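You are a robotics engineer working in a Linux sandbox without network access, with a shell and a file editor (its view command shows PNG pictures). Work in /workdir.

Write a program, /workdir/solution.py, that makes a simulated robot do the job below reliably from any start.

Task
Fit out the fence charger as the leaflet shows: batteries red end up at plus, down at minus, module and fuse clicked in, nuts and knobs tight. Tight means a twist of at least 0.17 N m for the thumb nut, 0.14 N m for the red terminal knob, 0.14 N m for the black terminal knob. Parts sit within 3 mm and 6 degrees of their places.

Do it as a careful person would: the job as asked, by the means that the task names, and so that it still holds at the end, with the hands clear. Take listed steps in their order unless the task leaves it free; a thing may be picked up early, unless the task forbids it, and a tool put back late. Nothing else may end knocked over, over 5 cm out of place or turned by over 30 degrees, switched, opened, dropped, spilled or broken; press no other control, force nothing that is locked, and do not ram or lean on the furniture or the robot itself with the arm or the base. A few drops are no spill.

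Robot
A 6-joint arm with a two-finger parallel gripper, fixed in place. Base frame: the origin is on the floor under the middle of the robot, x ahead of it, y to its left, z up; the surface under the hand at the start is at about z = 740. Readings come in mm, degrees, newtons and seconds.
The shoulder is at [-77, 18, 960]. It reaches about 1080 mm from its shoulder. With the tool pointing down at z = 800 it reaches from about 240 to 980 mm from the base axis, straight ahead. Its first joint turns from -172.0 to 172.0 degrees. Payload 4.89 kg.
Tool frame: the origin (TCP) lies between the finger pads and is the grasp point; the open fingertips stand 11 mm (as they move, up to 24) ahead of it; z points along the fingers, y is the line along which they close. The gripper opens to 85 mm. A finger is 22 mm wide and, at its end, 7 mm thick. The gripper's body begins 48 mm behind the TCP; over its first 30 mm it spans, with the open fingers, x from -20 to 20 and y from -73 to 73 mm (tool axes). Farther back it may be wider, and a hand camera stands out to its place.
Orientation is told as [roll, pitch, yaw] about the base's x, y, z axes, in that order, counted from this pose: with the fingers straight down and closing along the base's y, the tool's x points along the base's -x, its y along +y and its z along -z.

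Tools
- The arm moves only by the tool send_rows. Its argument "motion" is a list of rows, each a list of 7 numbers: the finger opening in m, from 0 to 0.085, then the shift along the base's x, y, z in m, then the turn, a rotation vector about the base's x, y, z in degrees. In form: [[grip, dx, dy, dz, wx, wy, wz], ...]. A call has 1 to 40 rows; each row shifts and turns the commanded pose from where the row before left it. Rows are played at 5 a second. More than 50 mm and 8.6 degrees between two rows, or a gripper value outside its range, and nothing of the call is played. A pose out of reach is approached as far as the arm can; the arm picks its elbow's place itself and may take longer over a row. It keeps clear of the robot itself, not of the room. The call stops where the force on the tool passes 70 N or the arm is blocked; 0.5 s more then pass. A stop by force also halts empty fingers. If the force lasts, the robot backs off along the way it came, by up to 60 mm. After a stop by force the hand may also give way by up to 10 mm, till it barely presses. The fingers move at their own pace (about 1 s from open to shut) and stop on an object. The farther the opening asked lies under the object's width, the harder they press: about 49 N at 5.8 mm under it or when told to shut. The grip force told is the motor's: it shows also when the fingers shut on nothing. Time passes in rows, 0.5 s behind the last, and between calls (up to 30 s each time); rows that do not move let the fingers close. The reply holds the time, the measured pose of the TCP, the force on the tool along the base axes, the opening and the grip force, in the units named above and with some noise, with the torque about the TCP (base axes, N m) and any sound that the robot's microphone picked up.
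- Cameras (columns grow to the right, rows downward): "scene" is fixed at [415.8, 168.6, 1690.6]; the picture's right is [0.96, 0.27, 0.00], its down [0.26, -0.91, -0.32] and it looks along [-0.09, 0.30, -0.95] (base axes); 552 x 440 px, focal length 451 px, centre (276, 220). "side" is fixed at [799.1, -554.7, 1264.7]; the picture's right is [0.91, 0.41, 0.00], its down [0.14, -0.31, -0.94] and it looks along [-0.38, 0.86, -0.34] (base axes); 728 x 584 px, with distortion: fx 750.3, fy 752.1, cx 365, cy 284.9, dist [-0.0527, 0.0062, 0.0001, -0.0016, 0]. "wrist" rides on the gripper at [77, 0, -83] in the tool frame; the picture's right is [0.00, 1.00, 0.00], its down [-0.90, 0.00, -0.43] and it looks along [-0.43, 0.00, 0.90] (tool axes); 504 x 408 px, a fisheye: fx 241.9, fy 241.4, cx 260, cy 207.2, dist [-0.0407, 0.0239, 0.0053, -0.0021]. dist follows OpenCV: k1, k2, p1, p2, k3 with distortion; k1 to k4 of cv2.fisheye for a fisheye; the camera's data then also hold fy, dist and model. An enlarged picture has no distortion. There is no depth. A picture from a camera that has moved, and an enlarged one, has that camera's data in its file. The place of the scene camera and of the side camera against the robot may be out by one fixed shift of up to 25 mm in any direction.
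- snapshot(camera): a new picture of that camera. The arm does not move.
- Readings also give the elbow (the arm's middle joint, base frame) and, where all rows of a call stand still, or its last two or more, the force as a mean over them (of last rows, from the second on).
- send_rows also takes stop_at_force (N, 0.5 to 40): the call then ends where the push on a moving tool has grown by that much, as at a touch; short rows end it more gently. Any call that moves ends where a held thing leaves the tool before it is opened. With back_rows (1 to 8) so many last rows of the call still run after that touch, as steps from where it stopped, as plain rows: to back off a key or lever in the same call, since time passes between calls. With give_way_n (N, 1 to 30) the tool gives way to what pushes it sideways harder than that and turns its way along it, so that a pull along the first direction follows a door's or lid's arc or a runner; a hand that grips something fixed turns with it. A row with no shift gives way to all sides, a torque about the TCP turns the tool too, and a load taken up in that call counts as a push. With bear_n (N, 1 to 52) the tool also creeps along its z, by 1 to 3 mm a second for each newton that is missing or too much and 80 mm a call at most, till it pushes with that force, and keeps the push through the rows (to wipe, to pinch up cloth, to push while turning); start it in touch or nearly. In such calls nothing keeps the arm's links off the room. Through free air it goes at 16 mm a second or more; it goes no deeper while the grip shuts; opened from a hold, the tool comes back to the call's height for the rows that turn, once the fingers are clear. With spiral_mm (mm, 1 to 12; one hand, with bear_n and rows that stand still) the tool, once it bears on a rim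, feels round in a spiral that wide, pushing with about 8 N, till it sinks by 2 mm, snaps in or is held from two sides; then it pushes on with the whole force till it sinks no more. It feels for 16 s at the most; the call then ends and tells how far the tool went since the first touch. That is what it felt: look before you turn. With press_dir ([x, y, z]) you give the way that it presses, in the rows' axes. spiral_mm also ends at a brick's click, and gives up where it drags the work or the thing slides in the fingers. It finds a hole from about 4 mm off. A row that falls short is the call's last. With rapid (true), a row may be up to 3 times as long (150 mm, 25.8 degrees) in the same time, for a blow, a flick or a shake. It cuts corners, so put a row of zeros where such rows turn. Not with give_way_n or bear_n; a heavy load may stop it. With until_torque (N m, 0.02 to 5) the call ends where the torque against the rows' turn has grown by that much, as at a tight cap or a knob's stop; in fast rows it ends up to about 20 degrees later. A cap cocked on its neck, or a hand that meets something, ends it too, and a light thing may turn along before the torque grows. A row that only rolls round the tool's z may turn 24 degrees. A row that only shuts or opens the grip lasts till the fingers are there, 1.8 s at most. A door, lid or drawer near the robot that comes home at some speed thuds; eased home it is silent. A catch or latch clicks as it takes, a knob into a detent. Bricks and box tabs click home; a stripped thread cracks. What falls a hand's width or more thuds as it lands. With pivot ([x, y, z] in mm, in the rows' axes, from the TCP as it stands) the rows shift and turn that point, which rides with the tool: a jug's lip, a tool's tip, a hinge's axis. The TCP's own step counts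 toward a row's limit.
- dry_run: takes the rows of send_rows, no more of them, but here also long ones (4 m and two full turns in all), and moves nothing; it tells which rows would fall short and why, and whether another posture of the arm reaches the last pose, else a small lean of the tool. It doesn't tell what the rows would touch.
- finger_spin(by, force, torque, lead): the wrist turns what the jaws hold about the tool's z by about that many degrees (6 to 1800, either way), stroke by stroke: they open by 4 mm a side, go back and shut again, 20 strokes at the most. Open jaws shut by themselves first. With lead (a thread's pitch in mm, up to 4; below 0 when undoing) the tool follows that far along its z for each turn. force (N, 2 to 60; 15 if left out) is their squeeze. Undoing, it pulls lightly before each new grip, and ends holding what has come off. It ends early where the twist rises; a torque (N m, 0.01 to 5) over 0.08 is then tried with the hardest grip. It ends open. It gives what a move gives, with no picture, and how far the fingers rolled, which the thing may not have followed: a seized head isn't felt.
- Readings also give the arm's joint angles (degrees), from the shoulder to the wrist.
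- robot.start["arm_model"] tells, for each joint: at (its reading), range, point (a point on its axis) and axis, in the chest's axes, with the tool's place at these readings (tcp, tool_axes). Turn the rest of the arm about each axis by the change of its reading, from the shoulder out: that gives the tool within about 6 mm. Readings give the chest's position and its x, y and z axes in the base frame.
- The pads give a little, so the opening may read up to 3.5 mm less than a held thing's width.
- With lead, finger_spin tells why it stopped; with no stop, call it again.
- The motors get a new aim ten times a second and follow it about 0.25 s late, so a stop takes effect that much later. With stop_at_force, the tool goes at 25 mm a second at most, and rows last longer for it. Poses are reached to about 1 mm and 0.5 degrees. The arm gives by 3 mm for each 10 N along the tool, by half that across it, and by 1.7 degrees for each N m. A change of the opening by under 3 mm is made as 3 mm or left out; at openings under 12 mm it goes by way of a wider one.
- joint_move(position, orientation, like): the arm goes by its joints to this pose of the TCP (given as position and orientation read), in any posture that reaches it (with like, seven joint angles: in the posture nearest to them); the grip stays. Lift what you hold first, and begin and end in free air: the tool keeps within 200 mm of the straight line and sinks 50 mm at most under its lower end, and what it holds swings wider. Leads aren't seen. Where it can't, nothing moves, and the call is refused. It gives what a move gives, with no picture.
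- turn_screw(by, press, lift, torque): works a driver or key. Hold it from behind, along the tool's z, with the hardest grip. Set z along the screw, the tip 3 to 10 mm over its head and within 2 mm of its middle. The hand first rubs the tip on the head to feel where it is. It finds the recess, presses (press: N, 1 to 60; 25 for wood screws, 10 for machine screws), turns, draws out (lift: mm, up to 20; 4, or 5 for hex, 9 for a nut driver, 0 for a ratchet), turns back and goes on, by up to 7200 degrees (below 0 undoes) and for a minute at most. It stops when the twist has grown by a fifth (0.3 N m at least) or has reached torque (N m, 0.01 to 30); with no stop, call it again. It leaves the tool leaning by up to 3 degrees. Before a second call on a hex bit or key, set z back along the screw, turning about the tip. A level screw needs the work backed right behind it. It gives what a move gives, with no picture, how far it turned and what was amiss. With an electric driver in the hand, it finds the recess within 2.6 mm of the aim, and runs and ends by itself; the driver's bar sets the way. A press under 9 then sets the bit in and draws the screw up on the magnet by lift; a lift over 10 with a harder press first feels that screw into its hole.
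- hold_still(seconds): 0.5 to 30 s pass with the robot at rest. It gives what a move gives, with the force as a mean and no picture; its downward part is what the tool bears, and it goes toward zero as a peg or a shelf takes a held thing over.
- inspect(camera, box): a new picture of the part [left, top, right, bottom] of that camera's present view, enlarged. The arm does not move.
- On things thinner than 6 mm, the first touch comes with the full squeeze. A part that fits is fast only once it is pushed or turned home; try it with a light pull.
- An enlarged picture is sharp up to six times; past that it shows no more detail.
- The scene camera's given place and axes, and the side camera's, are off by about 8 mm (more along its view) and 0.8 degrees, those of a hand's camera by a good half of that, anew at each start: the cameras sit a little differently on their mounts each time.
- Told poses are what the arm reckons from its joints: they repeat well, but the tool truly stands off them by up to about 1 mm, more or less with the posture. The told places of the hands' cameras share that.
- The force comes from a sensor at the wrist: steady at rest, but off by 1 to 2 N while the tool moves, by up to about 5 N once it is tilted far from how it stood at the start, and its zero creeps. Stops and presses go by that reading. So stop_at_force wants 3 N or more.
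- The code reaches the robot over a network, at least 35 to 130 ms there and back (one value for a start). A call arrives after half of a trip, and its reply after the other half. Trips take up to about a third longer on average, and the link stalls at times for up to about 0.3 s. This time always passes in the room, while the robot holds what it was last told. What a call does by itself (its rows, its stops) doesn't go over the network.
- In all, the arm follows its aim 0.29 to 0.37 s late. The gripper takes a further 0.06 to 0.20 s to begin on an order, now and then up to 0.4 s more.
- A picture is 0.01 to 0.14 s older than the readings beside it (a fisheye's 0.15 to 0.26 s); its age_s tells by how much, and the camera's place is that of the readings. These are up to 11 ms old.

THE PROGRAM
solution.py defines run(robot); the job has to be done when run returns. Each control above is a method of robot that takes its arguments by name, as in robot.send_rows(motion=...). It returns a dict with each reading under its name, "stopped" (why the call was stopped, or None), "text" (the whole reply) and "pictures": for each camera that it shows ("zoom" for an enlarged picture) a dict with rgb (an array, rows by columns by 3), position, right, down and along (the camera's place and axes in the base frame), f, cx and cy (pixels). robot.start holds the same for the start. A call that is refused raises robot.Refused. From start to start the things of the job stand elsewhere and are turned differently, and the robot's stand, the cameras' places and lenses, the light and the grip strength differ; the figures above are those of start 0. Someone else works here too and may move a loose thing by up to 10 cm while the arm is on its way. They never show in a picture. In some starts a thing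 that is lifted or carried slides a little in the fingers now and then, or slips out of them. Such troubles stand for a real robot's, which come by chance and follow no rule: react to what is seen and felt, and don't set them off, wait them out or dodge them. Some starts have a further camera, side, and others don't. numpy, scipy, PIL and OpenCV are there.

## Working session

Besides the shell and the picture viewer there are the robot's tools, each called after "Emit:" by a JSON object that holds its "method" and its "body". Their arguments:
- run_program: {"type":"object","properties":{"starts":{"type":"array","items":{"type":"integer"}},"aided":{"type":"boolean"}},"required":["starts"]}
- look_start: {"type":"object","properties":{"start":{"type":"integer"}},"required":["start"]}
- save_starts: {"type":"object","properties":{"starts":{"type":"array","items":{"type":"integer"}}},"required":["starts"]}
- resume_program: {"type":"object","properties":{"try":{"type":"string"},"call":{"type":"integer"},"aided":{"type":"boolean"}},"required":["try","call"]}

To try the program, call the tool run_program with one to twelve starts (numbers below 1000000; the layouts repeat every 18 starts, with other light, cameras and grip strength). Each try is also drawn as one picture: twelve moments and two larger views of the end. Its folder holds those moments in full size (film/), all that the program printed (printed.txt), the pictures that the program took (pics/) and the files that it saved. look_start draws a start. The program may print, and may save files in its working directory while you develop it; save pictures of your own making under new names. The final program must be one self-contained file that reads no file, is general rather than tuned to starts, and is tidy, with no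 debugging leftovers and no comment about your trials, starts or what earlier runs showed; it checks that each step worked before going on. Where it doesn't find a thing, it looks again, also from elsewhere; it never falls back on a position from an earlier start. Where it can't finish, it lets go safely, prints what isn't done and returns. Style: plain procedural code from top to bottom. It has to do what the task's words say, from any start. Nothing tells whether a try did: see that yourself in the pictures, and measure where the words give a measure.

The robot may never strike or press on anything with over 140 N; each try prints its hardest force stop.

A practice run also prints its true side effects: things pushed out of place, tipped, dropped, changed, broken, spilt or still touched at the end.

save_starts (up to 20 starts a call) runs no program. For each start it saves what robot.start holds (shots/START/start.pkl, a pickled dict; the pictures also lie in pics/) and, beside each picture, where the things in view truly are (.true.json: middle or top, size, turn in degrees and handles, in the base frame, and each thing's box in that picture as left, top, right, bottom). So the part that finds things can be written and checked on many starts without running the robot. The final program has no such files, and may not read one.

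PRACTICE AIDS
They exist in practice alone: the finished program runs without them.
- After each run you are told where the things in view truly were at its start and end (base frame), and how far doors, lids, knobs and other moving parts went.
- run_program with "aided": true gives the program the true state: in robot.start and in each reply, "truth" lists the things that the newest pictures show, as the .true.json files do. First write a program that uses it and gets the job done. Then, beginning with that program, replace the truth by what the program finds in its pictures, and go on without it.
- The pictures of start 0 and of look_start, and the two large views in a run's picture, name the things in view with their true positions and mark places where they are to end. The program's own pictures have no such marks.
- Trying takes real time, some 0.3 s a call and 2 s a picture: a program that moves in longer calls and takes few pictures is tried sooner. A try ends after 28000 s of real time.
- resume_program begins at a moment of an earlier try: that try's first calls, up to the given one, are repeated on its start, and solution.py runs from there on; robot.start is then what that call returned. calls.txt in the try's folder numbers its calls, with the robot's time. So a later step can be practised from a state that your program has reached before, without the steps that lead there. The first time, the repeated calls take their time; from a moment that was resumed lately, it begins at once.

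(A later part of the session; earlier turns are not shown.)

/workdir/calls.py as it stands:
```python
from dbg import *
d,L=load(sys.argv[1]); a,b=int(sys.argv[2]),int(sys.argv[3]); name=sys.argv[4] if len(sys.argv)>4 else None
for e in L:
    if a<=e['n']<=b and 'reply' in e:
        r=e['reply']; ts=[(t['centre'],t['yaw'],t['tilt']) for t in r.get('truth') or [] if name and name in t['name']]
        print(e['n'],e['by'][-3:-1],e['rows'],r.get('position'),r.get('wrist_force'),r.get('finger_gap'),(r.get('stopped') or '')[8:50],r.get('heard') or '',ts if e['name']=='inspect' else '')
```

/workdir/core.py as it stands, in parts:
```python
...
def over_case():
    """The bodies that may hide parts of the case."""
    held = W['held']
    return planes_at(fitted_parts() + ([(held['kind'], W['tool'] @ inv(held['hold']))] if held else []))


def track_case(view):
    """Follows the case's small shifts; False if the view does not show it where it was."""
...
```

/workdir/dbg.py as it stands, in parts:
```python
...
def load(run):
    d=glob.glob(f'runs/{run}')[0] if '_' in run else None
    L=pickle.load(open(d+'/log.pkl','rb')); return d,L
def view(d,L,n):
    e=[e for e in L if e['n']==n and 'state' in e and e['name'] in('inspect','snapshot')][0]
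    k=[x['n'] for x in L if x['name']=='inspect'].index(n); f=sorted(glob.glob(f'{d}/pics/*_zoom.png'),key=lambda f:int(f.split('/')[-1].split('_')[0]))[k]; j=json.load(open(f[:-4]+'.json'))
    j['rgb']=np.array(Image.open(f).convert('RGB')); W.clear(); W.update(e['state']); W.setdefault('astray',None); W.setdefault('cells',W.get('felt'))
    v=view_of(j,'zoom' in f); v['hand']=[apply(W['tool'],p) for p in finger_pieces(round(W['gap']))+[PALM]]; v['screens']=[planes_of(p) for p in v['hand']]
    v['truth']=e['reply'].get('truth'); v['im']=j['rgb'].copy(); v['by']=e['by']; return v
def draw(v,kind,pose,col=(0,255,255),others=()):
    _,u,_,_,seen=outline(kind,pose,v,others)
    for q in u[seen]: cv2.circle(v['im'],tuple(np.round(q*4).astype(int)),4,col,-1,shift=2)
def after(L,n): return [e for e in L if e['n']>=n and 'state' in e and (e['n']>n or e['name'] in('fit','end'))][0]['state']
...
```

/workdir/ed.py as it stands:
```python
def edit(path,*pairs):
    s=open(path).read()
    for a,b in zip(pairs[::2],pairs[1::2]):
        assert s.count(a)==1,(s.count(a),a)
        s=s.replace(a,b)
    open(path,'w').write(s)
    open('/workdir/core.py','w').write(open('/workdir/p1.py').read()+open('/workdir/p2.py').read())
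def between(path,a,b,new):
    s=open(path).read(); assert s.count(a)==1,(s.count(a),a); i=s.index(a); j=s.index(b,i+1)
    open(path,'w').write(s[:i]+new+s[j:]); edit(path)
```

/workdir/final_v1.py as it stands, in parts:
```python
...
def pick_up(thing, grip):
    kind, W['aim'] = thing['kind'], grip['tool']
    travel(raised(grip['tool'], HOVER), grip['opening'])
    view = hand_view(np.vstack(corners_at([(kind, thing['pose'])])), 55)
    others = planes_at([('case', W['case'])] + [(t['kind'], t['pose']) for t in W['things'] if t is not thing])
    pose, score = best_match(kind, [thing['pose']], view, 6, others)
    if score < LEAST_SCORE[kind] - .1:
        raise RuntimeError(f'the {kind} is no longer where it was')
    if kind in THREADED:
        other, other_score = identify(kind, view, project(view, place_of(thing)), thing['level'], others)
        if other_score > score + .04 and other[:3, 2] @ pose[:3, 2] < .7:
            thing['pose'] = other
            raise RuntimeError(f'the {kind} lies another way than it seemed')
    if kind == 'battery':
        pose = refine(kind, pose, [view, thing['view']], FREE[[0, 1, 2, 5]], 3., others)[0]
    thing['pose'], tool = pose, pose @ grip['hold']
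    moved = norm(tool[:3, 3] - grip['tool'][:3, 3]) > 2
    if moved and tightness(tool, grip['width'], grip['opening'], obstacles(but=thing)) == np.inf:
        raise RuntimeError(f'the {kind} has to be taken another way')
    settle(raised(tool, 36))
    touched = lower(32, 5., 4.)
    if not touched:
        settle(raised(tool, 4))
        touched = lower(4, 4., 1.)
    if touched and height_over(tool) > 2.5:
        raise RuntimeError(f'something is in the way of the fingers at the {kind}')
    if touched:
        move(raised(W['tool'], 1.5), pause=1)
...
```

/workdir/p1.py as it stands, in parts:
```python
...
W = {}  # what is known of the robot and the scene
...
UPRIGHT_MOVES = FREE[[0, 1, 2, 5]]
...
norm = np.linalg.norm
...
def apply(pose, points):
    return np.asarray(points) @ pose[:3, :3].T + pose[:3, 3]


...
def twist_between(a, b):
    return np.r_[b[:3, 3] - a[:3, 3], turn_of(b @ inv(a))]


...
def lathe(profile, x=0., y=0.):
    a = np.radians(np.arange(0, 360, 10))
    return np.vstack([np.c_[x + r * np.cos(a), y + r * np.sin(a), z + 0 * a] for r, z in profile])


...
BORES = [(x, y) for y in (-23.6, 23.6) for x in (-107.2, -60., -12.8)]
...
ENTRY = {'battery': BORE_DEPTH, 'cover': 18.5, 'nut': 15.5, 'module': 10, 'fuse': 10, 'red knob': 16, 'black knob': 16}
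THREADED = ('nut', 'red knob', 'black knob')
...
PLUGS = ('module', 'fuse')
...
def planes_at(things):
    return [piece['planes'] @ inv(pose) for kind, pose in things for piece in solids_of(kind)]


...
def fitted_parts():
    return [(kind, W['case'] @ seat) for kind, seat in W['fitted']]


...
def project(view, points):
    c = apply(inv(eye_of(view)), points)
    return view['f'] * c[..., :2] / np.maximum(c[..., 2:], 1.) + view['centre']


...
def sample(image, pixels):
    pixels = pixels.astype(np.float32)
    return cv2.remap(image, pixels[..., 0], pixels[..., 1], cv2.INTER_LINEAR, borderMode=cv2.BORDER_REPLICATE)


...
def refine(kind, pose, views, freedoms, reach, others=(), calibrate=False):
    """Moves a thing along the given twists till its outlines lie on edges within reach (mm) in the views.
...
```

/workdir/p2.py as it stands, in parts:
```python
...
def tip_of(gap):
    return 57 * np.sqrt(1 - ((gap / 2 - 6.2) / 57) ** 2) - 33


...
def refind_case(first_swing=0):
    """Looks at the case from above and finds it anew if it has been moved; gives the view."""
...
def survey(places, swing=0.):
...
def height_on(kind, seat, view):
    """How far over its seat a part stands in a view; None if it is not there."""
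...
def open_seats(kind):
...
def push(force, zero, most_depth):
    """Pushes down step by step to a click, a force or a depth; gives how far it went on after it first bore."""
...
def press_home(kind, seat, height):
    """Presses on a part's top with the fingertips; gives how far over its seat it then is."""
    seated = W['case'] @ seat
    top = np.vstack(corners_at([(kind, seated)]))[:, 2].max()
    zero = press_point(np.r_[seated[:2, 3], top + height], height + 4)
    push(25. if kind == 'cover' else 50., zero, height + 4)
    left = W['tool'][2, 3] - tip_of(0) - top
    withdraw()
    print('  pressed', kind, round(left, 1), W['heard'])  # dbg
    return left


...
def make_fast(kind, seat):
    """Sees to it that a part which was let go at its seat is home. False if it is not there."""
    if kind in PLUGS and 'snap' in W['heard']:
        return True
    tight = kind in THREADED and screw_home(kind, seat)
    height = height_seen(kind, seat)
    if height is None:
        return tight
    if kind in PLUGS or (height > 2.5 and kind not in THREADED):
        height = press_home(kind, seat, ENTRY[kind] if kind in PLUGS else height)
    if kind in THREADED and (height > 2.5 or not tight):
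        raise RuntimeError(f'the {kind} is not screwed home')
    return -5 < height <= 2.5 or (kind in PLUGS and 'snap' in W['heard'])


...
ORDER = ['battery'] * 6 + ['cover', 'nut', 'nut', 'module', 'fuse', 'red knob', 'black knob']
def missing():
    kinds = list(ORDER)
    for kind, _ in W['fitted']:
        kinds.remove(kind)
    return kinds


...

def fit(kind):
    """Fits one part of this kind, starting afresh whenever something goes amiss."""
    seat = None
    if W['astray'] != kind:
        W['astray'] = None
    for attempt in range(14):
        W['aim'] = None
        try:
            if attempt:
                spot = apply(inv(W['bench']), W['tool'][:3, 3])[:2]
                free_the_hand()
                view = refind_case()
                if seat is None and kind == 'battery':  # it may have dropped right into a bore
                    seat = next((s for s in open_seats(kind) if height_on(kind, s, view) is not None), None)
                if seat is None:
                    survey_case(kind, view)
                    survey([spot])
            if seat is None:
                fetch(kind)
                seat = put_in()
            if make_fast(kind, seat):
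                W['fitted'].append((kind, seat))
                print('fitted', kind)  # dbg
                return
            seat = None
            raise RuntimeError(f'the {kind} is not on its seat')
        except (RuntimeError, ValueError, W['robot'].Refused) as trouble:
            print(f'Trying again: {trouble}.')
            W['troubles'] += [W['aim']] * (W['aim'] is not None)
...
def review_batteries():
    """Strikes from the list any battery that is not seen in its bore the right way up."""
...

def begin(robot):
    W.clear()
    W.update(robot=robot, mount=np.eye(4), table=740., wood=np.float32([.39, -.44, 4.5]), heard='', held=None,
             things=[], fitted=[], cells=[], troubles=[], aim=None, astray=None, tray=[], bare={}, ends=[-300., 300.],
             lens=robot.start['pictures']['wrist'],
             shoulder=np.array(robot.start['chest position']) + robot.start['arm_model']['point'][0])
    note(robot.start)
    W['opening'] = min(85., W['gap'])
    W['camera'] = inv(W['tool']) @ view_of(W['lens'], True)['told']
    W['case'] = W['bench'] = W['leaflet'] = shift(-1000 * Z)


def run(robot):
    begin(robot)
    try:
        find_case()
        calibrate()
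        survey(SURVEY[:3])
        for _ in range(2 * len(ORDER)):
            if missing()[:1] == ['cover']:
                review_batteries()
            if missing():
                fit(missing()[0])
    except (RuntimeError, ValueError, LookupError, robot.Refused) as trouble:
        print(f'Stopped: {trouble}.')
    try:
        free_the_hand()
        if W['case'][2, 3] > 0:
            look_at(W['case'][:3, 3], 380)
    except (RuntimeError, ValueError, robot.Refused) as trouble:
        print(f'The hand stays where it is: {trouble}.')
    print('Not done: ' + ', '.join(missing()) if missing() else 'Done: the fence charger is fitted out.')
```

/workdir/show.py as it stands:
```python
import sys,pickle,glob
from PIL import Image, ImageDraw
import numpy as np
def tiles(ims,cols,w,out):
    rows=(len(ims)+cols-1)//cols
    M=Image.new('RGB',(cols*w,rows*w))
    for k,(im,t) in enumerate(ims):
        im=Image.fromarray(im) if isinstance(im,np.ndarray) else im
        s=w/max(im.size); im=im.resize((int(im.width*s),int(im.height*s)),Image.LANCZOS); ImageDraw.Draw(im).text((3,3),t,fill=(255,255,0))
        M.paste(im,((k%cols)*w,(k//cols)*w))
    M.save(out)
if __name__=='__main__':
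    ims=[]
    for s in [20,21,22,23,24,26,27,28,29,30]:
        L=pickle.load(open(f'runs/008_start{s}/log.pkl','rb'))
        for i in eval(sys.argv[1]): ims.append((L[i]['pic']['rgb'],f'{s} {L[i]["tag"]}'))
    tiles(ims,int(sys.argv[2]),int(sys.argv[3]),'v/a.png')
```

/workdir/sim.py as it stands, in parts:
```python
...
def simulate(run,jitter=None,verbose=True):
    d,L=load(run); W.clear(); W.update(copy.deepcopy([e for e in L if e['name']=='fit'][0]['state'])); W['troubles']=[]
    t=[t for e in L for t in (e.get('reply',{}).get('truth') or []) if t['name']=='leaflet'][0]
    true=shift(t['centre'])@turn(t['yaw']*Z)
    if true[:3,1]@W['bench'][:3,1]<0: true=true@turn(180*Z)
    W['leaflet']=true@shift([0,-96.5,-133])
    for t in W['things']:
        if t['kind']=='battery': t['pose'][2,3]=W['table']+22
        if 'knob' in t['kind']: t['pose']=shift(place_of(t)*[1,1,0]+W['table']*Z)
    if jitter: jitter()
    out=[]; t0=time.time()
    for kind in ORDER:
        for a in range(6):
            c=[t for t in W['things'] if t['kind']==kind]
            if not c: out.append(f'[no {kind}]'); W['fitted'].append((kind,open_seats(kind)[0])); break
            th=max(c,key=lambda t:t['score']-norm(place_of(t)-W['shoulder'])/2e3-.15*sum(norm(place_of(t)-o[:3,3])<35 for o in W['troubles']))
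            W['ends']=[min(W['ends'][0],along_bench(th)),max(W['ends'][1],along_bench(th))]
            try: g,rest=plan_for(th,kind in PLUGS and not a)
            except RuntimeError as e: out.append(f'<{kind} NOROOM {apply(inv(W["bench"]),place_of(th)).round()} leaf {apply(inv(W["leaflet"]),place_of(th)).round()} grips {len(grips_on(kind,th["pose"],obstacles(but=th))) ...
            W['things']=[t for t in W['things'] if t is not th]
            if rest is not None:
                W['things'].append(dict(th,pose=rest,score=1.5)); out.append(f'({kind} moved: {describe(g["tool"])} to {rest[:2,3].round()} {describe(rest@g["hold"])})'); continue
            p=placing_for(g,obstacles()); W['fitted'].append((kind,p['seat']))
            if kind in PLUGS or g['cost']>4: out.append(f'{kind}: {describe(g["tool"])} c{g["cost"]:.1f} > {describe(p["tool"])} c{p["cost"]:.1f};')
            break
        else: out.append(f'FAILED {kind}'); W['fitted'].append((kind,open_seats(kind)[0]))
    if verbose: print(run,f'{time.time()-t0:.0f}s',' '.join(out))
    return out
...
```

```bash
cd /workdir && grep -n "seen\|fitted\|== fit\|Stopped\|calibrated\|examined" runs/024_start410/log.txt | cut -c1-150 | tail -48; python - <<'EOF'
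from dbg import *
d,L=load('024_start410')
print([(e['n'],e['by'][-3]) for e in L if e['name']=='inspect' and e['n']>170])
EOF
```

```text
2:19 35s calibrated 0.8510998307952623 touch error -0.255145867905469
3:25 49s == fit ('battery',)
10:46 93s   seen battery height -0.4 score 0.78
11:46 93s fitted battery
12:46 93s == fit ('battery',)
22:75 148s   seen battery height 0.4 score 0.77
23:75 148s fitted battery
24:75 148s == fit ('battery',)
34:104 201s   seen battery height 0.2 score 0.78
35:104 201s fitted battery
36:104 201s == fit ('battery',)
43:122 237s   seen battery height -0.1 score 0.97
44:122 237s fitted battery
45:122 237s == fit ('battery',)
52:141 274s   seen battery height -0.4 score 0.98
53:141 274s fitted battery
54:141 274s == fit ('battery',)
61:163 318s   seen battery height -0.3 score 0.97
62:163 318s fitted battery
63:165 323s   seen battery height 2.2 score 0.35
64:165 323s   seen battery height 4.8 score 0.88
65:165 323s   seen battery height -7.8 score 0.69
66:165 323s   seen battery height 1.2 score 0.83
67:165 323s   seen battery height -13.7 score 0.3
68:165 323s   seen battery height 9.2 score 0.52
69:167 326s   seen battery height 4.4 score 0.41
70:167 326s   seen battery height -0.2 score 0.36
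71:169 331s   seen battery height -12.8 score 0.31
72:169 331s == fit ('battery',)
74:185 361s   examined battery [339.3 739.1 789.4] [-0.01  0.   -1.  ] 0.0 was [330.1 726.3 810.2] [0. 1. 0.] 0.47
76:225 459s Stopped: no loose battery is to be seen.
[(171, 'survey'), (173, 'survey'), (175, 'survey'), (177, 'refind_case'), (179, 'confirmed'), (181, 'examine'), (183, 'examine'), (185, 'examine'), (187, 'survey'), (189, 'survey'), (191, 'survey'), (193, 'survey'), (195, 'survey'), (197, 'survey'), (199, 'survey'), (201, 'survey'), (203, 'survey'), (205, 'survey'), (207, 'survey'), (209, 'refind_case'), (211, 'survey'), (213, 'survey'), (215, 'survey'), (217, 'survey'), (219, 'survey'), (221, 'survey'), (223, 'survey'), (225, 'survey'), (227, 'run')]
```

```bash
cd /workdir && cat > t86.py <<'EOF'
from dbg import *
d,L=load(sys.argv[1]); ims=[]
for n in map(int,sys.argv[2].split(',')):
    v=view(d,L,n); W['fitted']=after(L,163)['fitted'] if 0 else W['fitted']
    draw(v,'case',W['case'],others=planes_at(fitted_parts()))
    for k,p in fitted_parts(): draw(v,k,p,(255,255,0))
    print(n,twist_between(W['case'],refine('case',W['case'],[v],UPRIGHT_MOVES,3.,over_case())[0]).round(2),[t['centre'] for t in v['truth'] if 'case' in t['name']],W['case'][:3,3])
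    h,w=v['im'].shape[:2]; ims.append((v['im'][int(.15*h):int(.85*h),int(.15*w):int(.85*w)],str(n)))
tiles(ims,3,560,'v/a.png')
EOF
python t86.py 024_start410 165,167,169
```

```text
165 [-1.2   1.02  0.34  0.    0.   -0.05] [[336.0, 711.0, 785.0]] [335.99 710.94 788.39]
167 [-1.5   0.58  0.38  0.    0.   -0.07] [[336.0, 711.0, 785.0]] [335.99 710.94 788.39]
169 [-0.8   1.07  0.33  0.    0.   -0.02] [[336.0, 711.0, 785.0]] [335.99 710.94 788.39]
```

View /workdir/v/a.png

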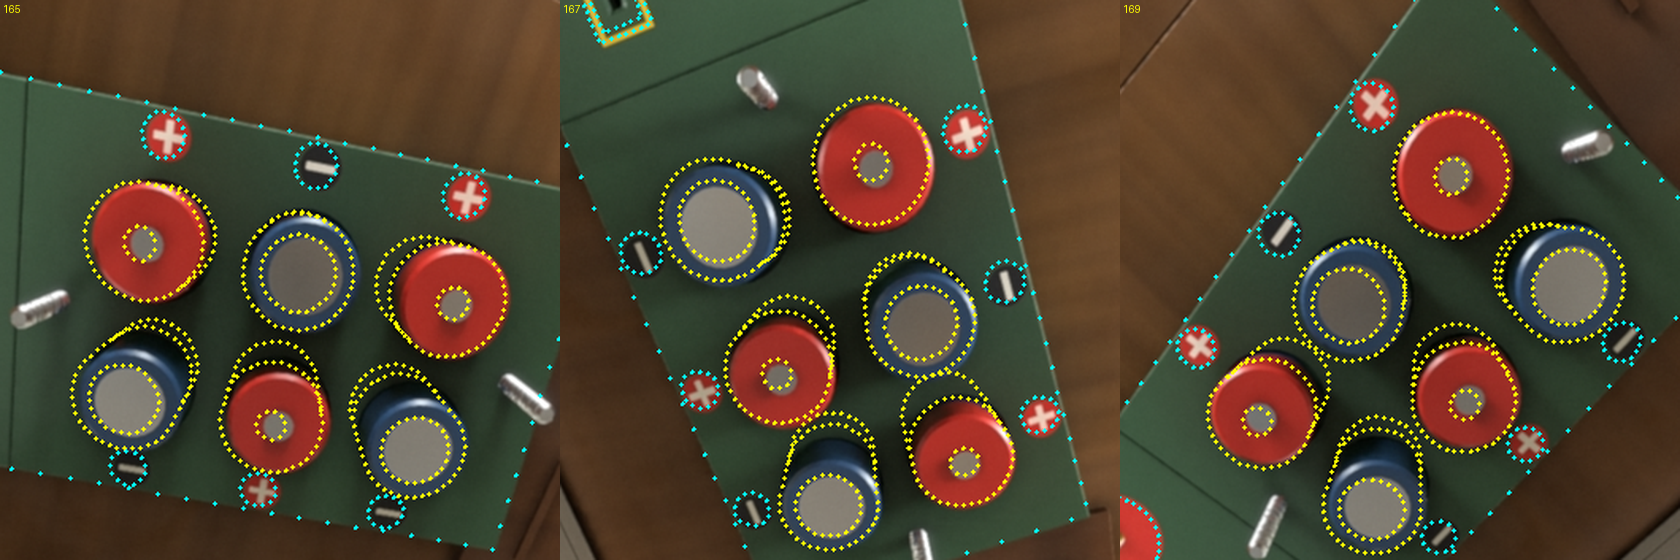

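```bash
cd /workdir && cat > t87.py <<'EOF'
from dbg import *
from multiprocessing import Pool
def one(d):
    rows=[]
    try: L=pickle.load(open(d+'/log.pkl','rb'))
    except Exception: return rows
    for e in L:
        if e['name']!='inspect' or not ({'refind_case','review_batteries','calibrate','<listcomp>'}&set(e['by'])): continue
        s=e['state']
        if 'plus' not in s or any(k=='cover' for k,_ in s['fitted']) or not e['reply'].get('truth'): continue
        v=view(d,L,e['n']); core.print=lambda *a:None
        if not track_case(v): continue
        T=v['truth']
        if any('cover' in t['name'] and norm(np.array(t['centre'])-W['case'][:3,3])<200 for t in T): continue
        for b,p in zip(BORES,W['plus']):
            q=apply(W['case'],[*b,-9]); t=[t for t in T if t['name']=='battery' and norm(np.array(t['centre'])-q)<6]
            state=0 if not t else 1 if t[0]['tilt']<20 else -1
            ring=lambda r,z:np.median(sample(v['rgb'],project(v,apply(W['case'],lathe([(r,z)],*b)))[None])[0],axis=0)+6
            a,c,g=ring(7.5,21),ring(13.5,20),ring(21,0)
            rows.append((int(d[-3:].strip('t').strip('r') or 0),e['n'],state,np.log(a[0]/a[1]),np.log(a[1]/g[1]),np.log(a[0]/c[0]),np.log(c[2]/c[1])))
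    return rows
if __name__=='__main__':
    ds=sorted(glob.glob('runs/01[3-9]_*')+glob.glob('runs/02*'))
    R=np.array([r for rows in Pool(6).map(one,ds) for r in rows]); np.save('bores.npy',R)
    for s in (1,-1,0):
        A=R[R[:,2]==s]; print(s,len(A))
        for k,n in ((3,'redness disc'),(4,'disc/green'),(5,'disc/ring red'),(6,'ring blue')): print('   ',n,np.percentile(A[:,k],[0,1,5,50,95,99,100]).round(2))
EOF
timeout 560 python t87.py
```

```text
1 540
    redness disc [-0.21  0.85  0.88  1.03  1.19  1.26  1.32]
    disc/green [-0.19 -0.17 -0.09  0.08  0.27  0.3   0.36]
    disc/ring red [-0.77 -0.08 -0.07 -0.04 -0.02 -0.02 -0.  ]
    ring blue [-0.32 -0.28 -0.25 -0.16 -0.08 -0.05  0.2 ]
-1 470
    redness disc [-0.26 -0.07 -0.01  0.05  0.13  0.19  1.04]
    disc/green [-0.02  0.16  0.6   1.09  1.27  1.33  1.43]
    disc/ring red [-0.02  0.01  0.8   0.98  1.07  1.11  1.13]
    ring blue [-0.15  0.08  0.1   0.17  0.26  0.29  0.33]
0 652
    redness disc [-0.36 -0.3  -0.24 -0.13 -0.02  0.02  0.22]
    disc/green [-1.75 -1.58 -1.42 -1.21 -0.87  0.13  0.25]
    disc/ring red [-1.11 -0.9  -0.82 -0.48 -0.14  0.11  0.47]
    ring blue [-0.61 -0.49 -0.42 -0.31 -0.2   0.27  0.33]
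```

```bash
cd /workdir && python - <<'EOF'
import numpy as np
np.set_printoptions(suppress=True,precision=2,linewidth=200)
R=np.load('bores.npy')
c=np.where(R[:,3]>.5,1,np.where(R[:,4]>.4,-1,0))
print(R[c!=R[:,2]])
print(R[(R[:,2]==0)&(R[:,4]>-.5)][:,[0,1,4]].T)
EOF
grep -n "plus_bores\|review_batteries\|height_on\|press_home\|press_point" p1.py p2.py
```

```text
[[ 43.   126.     1.    -0.21   0.12  -0.77   0.2 ]
 [ 43.   126.    -1.    -0.25   0.17  -0.     0.22]
 [205.   180.    -1.     0.96   0.3    0.02   0.01]
 [212.   148.    -1.     1.04   0.11  -0.01  -0.14]
 [236.   175.    -1.     0.95   0.12  -0.    -0.15]
 [241.   184.    -1.    -0.26   0.25   0.07   0.32]
 [265.   117.    -1.    -0.23   0.13  -0.     0.26]
 [266.   161.    -1.    -0.17  -0.02  -0.02   0.16]
 [409.   113.    -1.    -0.13   0.11   0.01   0.17]]
[[ 17.   200.   207.   222.   230.   230.   238.   240.   258.   259.   261.   258.   276.   287.   302.   302.   405.   409.   410.   410.  ]
 [132.   449.   122.   115.    96.   125.    95.   118.    65.    99.    69.    67.    69.    59.    97.   131.    69.    42.    64.    92.  ]
 [  0.07  -0.44  -0.03   0.09   0.05   0.01   0.14   0.12  -0.11   0.15   0.21  -0.07   0.03   0.03   0.17   0.16  -0.02   0.08   0.25   0.17]]
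p1.py:597:def plus_bores(view, case):
p2.py:353:def press_point(point, most_depth):
p2.py:377:        signs = [sign for sign in (plus_bores(view, pose) for view in views) if sign]
p2.py:383:            press_point(apply(pose, [94, -3, 0]), 6)
p2.py:609:def height_on(kind, seat, view):
p2.py:920:def press_home(kind, seat, height):
p2.py:924:    zero = press_point(np.r_[seated[:2, 3], top + height], height + 4)
p2.py:1001:    heights = [height_on(kind, seat, hand_view(corners, 60))]
p2.py:1004:            heights.append(height_on(kind, seat, look_at(corners.mean(0), 220, swing, 25, 70)))
p2.py:1017:        height = press_home(kind, seat, ENTRY[kind] if kind in PLUGS else height)
p2.py:1072:                    seat = next((s for s in open_seats(kind) if height_on(kind, s, view) is not None), None)
p2.py:1092:def review_batteries():
p2.py:1098:            doubtful = [seat for seat in doubtful if height_on('battery', seat, view) is None]
p2.py:1122:                review_batteries()
```

```bash
cd /workdir && python - <<'EOF'
from dbg import *
ims=[]
for s,n in ((43,126),(205,180),(212,148),(236,175),(241,184),(265,117),(266,161),(409,113)):
    for d in sorted(glob.glob(f'runs/0[12]*_start{s}')):
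        try:
            d,L=load(d[5:]); v=view(d,L,n)
        except Exception: continue
        print(d,n,v['by'],W['held'] and W['held']['kind'])
        h,w=v['im'].shape[:2]; ims.append((v['im'][int(.2*h):int(.8*h),int(.2*w):int(.8*w)],f'{s} {n}'))
tiles(ims,4,300,'v/a.png')
EOF
```

```text
runs/013_start43 126 ['line_up', 'refind_case', 'look_at', 'hand_view'] battery
runs/017_start205 180 ['line_up', 'refind_case', 'look_at', 'hand_view'] battery
runs/018_start212 148 ['line_up', 'refind_case', 'look_at', 'hand_view'] battery
runs/019_start236 175 ['line_up', 'refind_case', 'look_at', 'hand_view'] battery
runs/019_start241 184 ['line_up', 'refind_case', 'look_at', 'hand_view'] battery
runs/021_start265 117 ['line_up', 'refind_case', 'look_at', 'hand_view'] battery
runs/021_start266 161 ['line_up', 'refind_case', 'look_at', 'hand_view'] battery
runs/024_start409 113 ['line_up', 'refind_case', 'look_at', 'hand_view'] battery
```

View /workdir/v/a.png

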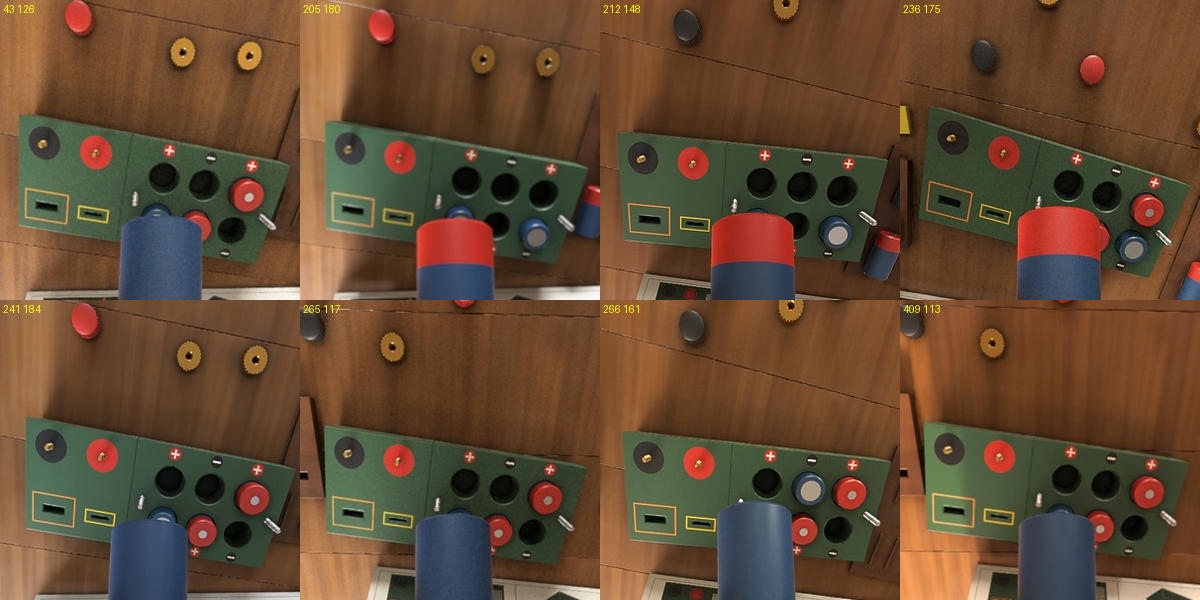

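```bash
cd /workdir && python - <<'EOF'
from ed import *
s=open('p1.py').read()
open('p1.py','w').write(s+'''

def battery_shows(view, seat):
    """Whether the right end of a battery, red or bare metal, is seen over this seat's bore."""
    rings = [lathe([ring], *seat[:2, 3]) for ring in ((7.5, 21), (21, 0))]
    end, around = np.log(np.median(sample(view['rgb'], project(view, apply(W['case'], rings))), axis=1) + 6)
    red = end[0] - end[1] > .5
    return red if seat[2, 2] > 0 else not red and end[1] - around[1] > .4
''')
edit('p2.py',
'''def press_home(kind, seat, height):
    """Presses on a part's top with the fingertips; gives how far over its seat it then is."""
''','''def press_top(kind, seat, height, force):
    """Presses with the fingertips on a part that stands up to so high over its seat; gives how high it then is."""
''',
'''    push(25. if kind == 'cover' else 50., zero, height + 4)
''','''    push(force, zero, W['tool'][2, 3] - tip_of(0) - top + 4)
''',
'''top + height], height + 4)
''','''top + height], height + 6)
''',
'''    if height is None:
        return tight
    if kind in PLUGS or (height > 2.5 and kind not in THREADED):
        height = press_home(kind, seat, ENTRY[kind] if kind in PLUGS else height)
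    if kind in THREADED and (height > 2.5 or not tight):
        raise RuntimeError(f'the {kind} is not screwed home')
    return -5 < height <= 2.5 or (kind in PLUGS and 'snap' in W['heard'])
''','''    if kind in THREADED:
        if height is not None and (height > 2.5 or not tight):
            raise RuntimeError(f'the {kind} is not screwed home')
        return tight
    if kind in PLUGS:
        height = press_top(kind, seat, ENTRY[kind], 50.)
    elif height is None or height < -2.5:  # what does not show plainly is felt for
        height = press_top(kind, seat, ENTRY[kind], 0.)
    elif height > 2.5:
        height = press_top(kind, seat, height, 25. if kind == 'cover' else 50.)
    return -4 < height <= 2.5 or (kind in PLUGS and 'snap' in W['heard'])
''',
'''                    seat = next((s for s in open_seats(kind) if height_on(kind, s, view) is not None), None)
''','''                    seat = next((s for s in open_seats(kind) if battery_shows(view, s)), None)
''',
'''                    survey([spot])
            if seat is None:
''','''                    survey([spot])
            elif kind == 'cover':
                review_batteries()
            if seat is None:
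''',
'''        for _ in range(2 * len(ORDER)):
            if missing()[:1] == ['cover']:
                review_batteries()
            if missing():
                fit(missing()[0])
''','''        for kind in ORDER:
            fit(kind)
''')
s=open('p2.py').read()
a=s.index('def review_batteries():'); b=s.index('def begin(robot):')
s=s[:a]+s[b:]
s=s.replace('def fit(kind):','''def review_batteries():
    """Makes sure that all batteries are in the right way up before the cover hides them."""
    doubtful = [seat for _, seat in W['fitted']]
    for swing in (0, 60, -60):
        view = refind_case(swing)
        doubtful = [seat for seat in doubtful if not battery_shows(view, seat)]
        if not doubtful:
            return
    W['fitted'] = [(kind, seat) for kind, seat in W['fitted'] if not any(seat is other for other in doubtful)]
    raise LookupError('a battery is missing or the wrong way up')


def fit(kind):''')
open('p2.py','w').write(s)
edit('p2.py','def review_batteries():','def review_batteries():')
EOF
sed -n '/^def fit(kind)/,/^def begin/p' p2.py; python calls.py 024_start409 1 3 >/dev/null; awk '$1>=520' runs/024_start409/log.txt | grep -v "stroke\|tighten " | cut -c1-150; grep -c "  try [1-9]" runs/02[0124]*/log.txt | awk -F: '{printf "%s ",$2}'; echo; grep -h "  try " runs/02[0124]*/log.txt | grep True | awk '{print $4}' | sort -n | uniq -c | tr '\n' ' '
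```

```text
def fit(kind):
    """Fits one part of this kind, starting afresh whenever something goes amiss."""
    seat = None
    if W['astray'] != kind:
        W['astray'] = None
    for attempt in range(14):
        W['aim'] = None
        try:
            if attempt:
                spot = apply(inv(W['bench']), W['tool'][:3, 3])[:2]
                free_the_hand()
                view = refind_case()
                if seat is None and kind == 'battery':  # it may have dropped right into a bore
                    seat = next((s for s in open_seats(kind) if battery_shows(view, s)), None)
                if seat is None:
                    survey_case(kind, view)
                    survey([spot])
            elif kind == 'cover':
                review_batteries()
            if seat is None:
                fetch(kind)
                seat = put_in()
            if make_fast(kind, seat):
                W['fitted'].append((kind, seat))
                print('fitted', kind)  # dbg
                return
            seat = None
            raise RuntimeError(f'the {kind} is not on its seat')
        except (RuntimeError, ValueError, W['robot'].Refused) as trouble:
            print(f'Trying again: {trouble}.')
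            W['troubles'] += [W['aim']] * (W['aim'] is not None)
            W['astray'] = kind
    raise LookupError(f'the {kind} could not be fitted')


def begin(robot):
559 992s   screwed red knob 2148
559 992s The red knob is tightened to 0.26 N m.
561 994s   seen red knob height -0.7 score 0.7
561 994s fitted red knob
561 994s == fit ('black knob',)
563 997s black knob at [462. 415. 754.] 0.67 grip 25 41 0.0 lean 0 rest False
565 1000s   close look [-0.1 -0.   0.   0.   0.   1.4] 0.63
570 1009s   gripped black knob gap 24.8 force [ 0.1 -0.1  0.4] touched False
574 1014s   case [-0.14 -1.25 -0.48  0.    0.   -0.07] 0.98
575 1014s   hold [ 0.8 -0.8  0.3] [ 0. -0. -0.] 0.59 [0]
577 1019s   try 0 in by 10.0 True force [-0.6  0.3 -0.6] off [-0.6 -0.2] 
622 1121s   screwed black knob 2155
622 1121s The black knob is tightened to 0.23 N m.
624 1122s   seen black knob height -2.3 score 0.51
624 1122s fitted black knob
627 1128s Done: the fence charger is fitted out.
4 6 8 0 0 3 4 6 1 0 5 8 11 3 0 2 5 6 2 9 0 16 1 4 5 4 4 0 9 0 5 9 5 4 0 0 12 0 
    425 0      14 1      22 2       2 3       7 4      10 5       2 6       1 7 
```

```bash
cd /workdir && cat > pics.py <<'EOF'
import glob,json,sys,numpy as np
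from PIL import Image
from show import tiles
d='runs/'+sys.argv[1]; a,b=map(int,sys.argv[2:4]); cols=int(sys.argv[4]); w=int(sys.argv[5])
fs=sorted(glob.glob(d+'/pics/*_zoom.png'),key=lambda f:int(f.split('/')[-1].split('_')[0]))
calls=[l.split() for l in open(d+'/calls.txt') if 'inspect' in l]
ims=[(Image.open(f).convert('RGB'),f"{c[0]} {c[1]}s") for f,c in zip(fs,calls) if a<=float(c[1])<=b]
print(len(fs),len(calls),len(ims)); tiles(ims,cols,w,'v/a.png')
EOF
python pics.py 023_start409 975 1180 6 250
```

```text
100 100 18
```

View /workdir/v/a.png

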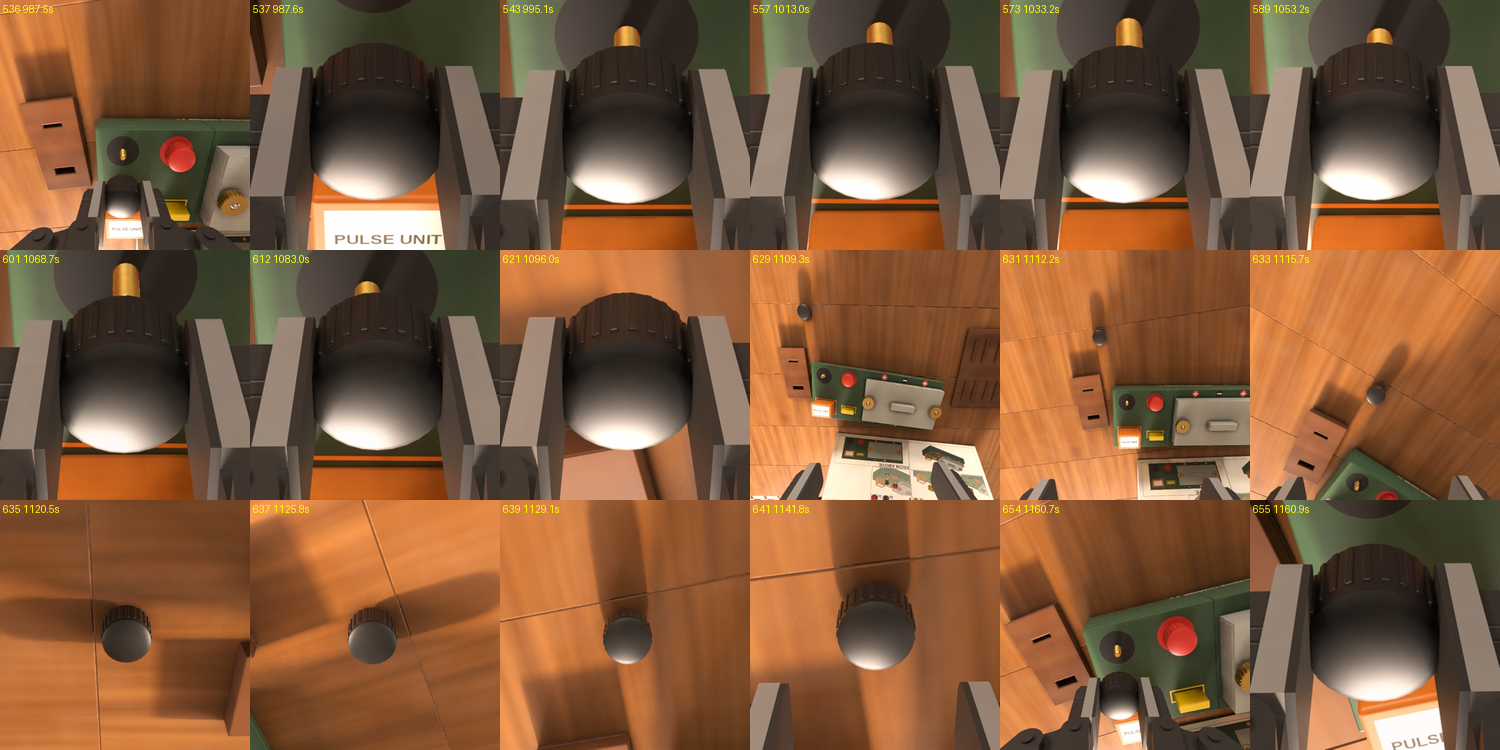

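```bash
cd /workdir && cat > t88.py <<'EOF'
from dbg import *
d='runs/023_start409'
fs=sorted(glob.glob(d+'/pics/*_zoom.png'),key=lambda f:int(f.split('/')[-1].split('_')[0]))
calls=[l.split() for l in open(d+'/calls.txt') if 'inspect' in l]
j0=json.load(open(d+'/pics/000_wrist.json'))
dd,L=load('024_start409'); W.update(L[-1]['state']); print('mount',twist_between(np.eye(4),W['mount']).round(2))
for f,c in zip(fs,calls):
    if 985<float(c[1])<1280:
        j=json.load(open(f[:-4]+'.json')); print(c[:2],np.array(j['position']).round(1),np.array(j['right']).round(2))
for e in L:
    if e['name']=='inspect' and e['n']>570:
        v=view(dd,L,e['n']); print('024',e['n'],e['by'][-2],v['told'][:3,3].round(1),v['told'][:3,0].round(2),W['tool'][:3,3].round(1))
print([(e['n'],e['reply']['position']) for e in L if 575<e.get('n',0)<581 and 'position' in e.get('reply',{})])
EOF
python t88.py; sed -n 536,562p runs/023_start409/calls.txt | tr '\n' ';'
```

```text
mount [-3.41 -1.72 -4.63 -0.3   0.61 -0.08]
['536', '987.5'] [463.9 478.6 964.6] [-0.63  0.78 -0.  ]
['537', '987.6'] [463.8 478.6 964.5] [-0.63  0.78 -0.  ]
['543', '995.1'] [462.2 479.4 924.1] [-0.62  0.79 -0.  ]
['557', '1013.0'] [462.8 477.2 924.3] [-0.63  0.78 -0.  ]
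['573', '1033.2'] [464.7 479.7 925.6] [-0.62  0.79 -0.  ]
['589', '1053.2'] [460.7 477.5 925.2] [-0.62  0.79 -0.01]
['601', '1068.7'] [464.6 480.6 925.2] [-0.62  0.78 -0.01]
['612', '1083.0'] [458.7 479.1 925. ] [-0.62  0.78 -0.01]
['621', '1096.0'] [396.8 374.6 911.8] [-0.53  0.85 -0.  ]
['629', '1109.3'] [ 416.6  584.  1159.1] [-0.72  0.69 -0.01]
['631', '1112.2'] [ 440.8  461.8 1189.4] [-0.61  0.79  0.  ]
['633', '1115.7'] [ 445.9  352.9 1038.1] [-0.96  0.27 -0.  ]
['635', '1120.5'] [381.9 495.6 952.5] [0.7  0.71 0.  ]
['637', '1125.8'] [510.2 311.6 952.5] [-0.91 -0.42 -0.  ]
['639', '1129.1'] [404.7 374.8 973.9] [-0.57  0.82  0.  ]
['641', '1141.8'] [399.5 368.7 909.8] [-0.61  0.8  -0.02]
['654', '1160.7'] [454.7 496.6 965.5] [-0.41  0.91  0.  ]
['655', '1160.9'] [454.7 496.5 965.5] [-0.41  0.91  0.  ]
['706', '1269.6'] [473.3 585.7 955.6] [ 0.76  0.65 -0.01]
['709', '1275.2'] [ 417.3  584.7 1160.7] [-0.72  0.7  -0.  ]
024 574 line_up [461.5 479.7 965.1] [-0.62  0.79 -0.  ] [522.4 527.5 882. ]
024 575 measure_hold [461.5 479.7 965.1] [-0.62  0.79 -0.  ] [522.4 527.5 882. ]
024 624 height_seen [463.1 576.4 955.5] [ 0.66  0.75 -0.  ] [521.8 525.7 872.8]
024 627 look_at [ 417.6  583.3 1159.6] [-0.72  0.69 -0.  ] [ 471.3  638.8 1076.5]
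[(576, [522.3, 526.2, 840.1]), (577, [521.7, 526.2, 826.6]), (578, [521.6, 526.2, 826.6]), (579, [522.6, 525.5, 826.6]), (580, [521.8, 524.5, 826.9])]
536 987.5 s inspect;537 987.6 s inspect;538 989.4 s send_rows;539 990.6 s send_rows;540 991.7 s send_rows;541 993.7 s send_rows;542 995.0 s send_rows;543 995.1 s inspect;544 996.5 s send_rows;545 997.6 s send_rows;546 998.8 s send_rows;547 1000.6 s send_rows;548 1001.9 s send_rows;549 1003.0 s send_rows;550 1005.0 s send_rows;551 1006.3 s send_rows;552 1007.5 s send_rows;553 1008.6 s send_rows;554 1009.8 s send_rows;555 1011.6 s send_rows;556 1012.9 s send_rows;557 1013.0 s inspect;558 1014.4 s send_rows;559 1015.5 s send_rows;560 1016.7 s send_rows;561 1018.4 s send_rows;562 1019.7 s send_rows;
```

```bash
cd /workdir && python - <<'EOF'
import glob,json,numpy as np
d='/workdir/runs/023_start405'
fs=sorted(glob.glob(d+'/pics/*_zoom.png'),key=lambda f:int(f.split('/')[-1].split('_')[0]))
calls=[l.split() for l in open(d+'/calls.txt') if 'inspect' in l]
from PIL import Image
from show import tiles
ims=[]
for f,c in zip(fs,calls):
    j=json.load(open(f[:-4]+'.json'))
    if 760<float(c[1])<1640 and j['position'][2]<990 and j['f']>600: ims.append((Image.open(f).convert('RGB'),f'{c[0]} {c[1]}s'))
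print(len(ims)); tiles(ims[:70],10,170,'v/a.png')
EOF
```

```text
33
```

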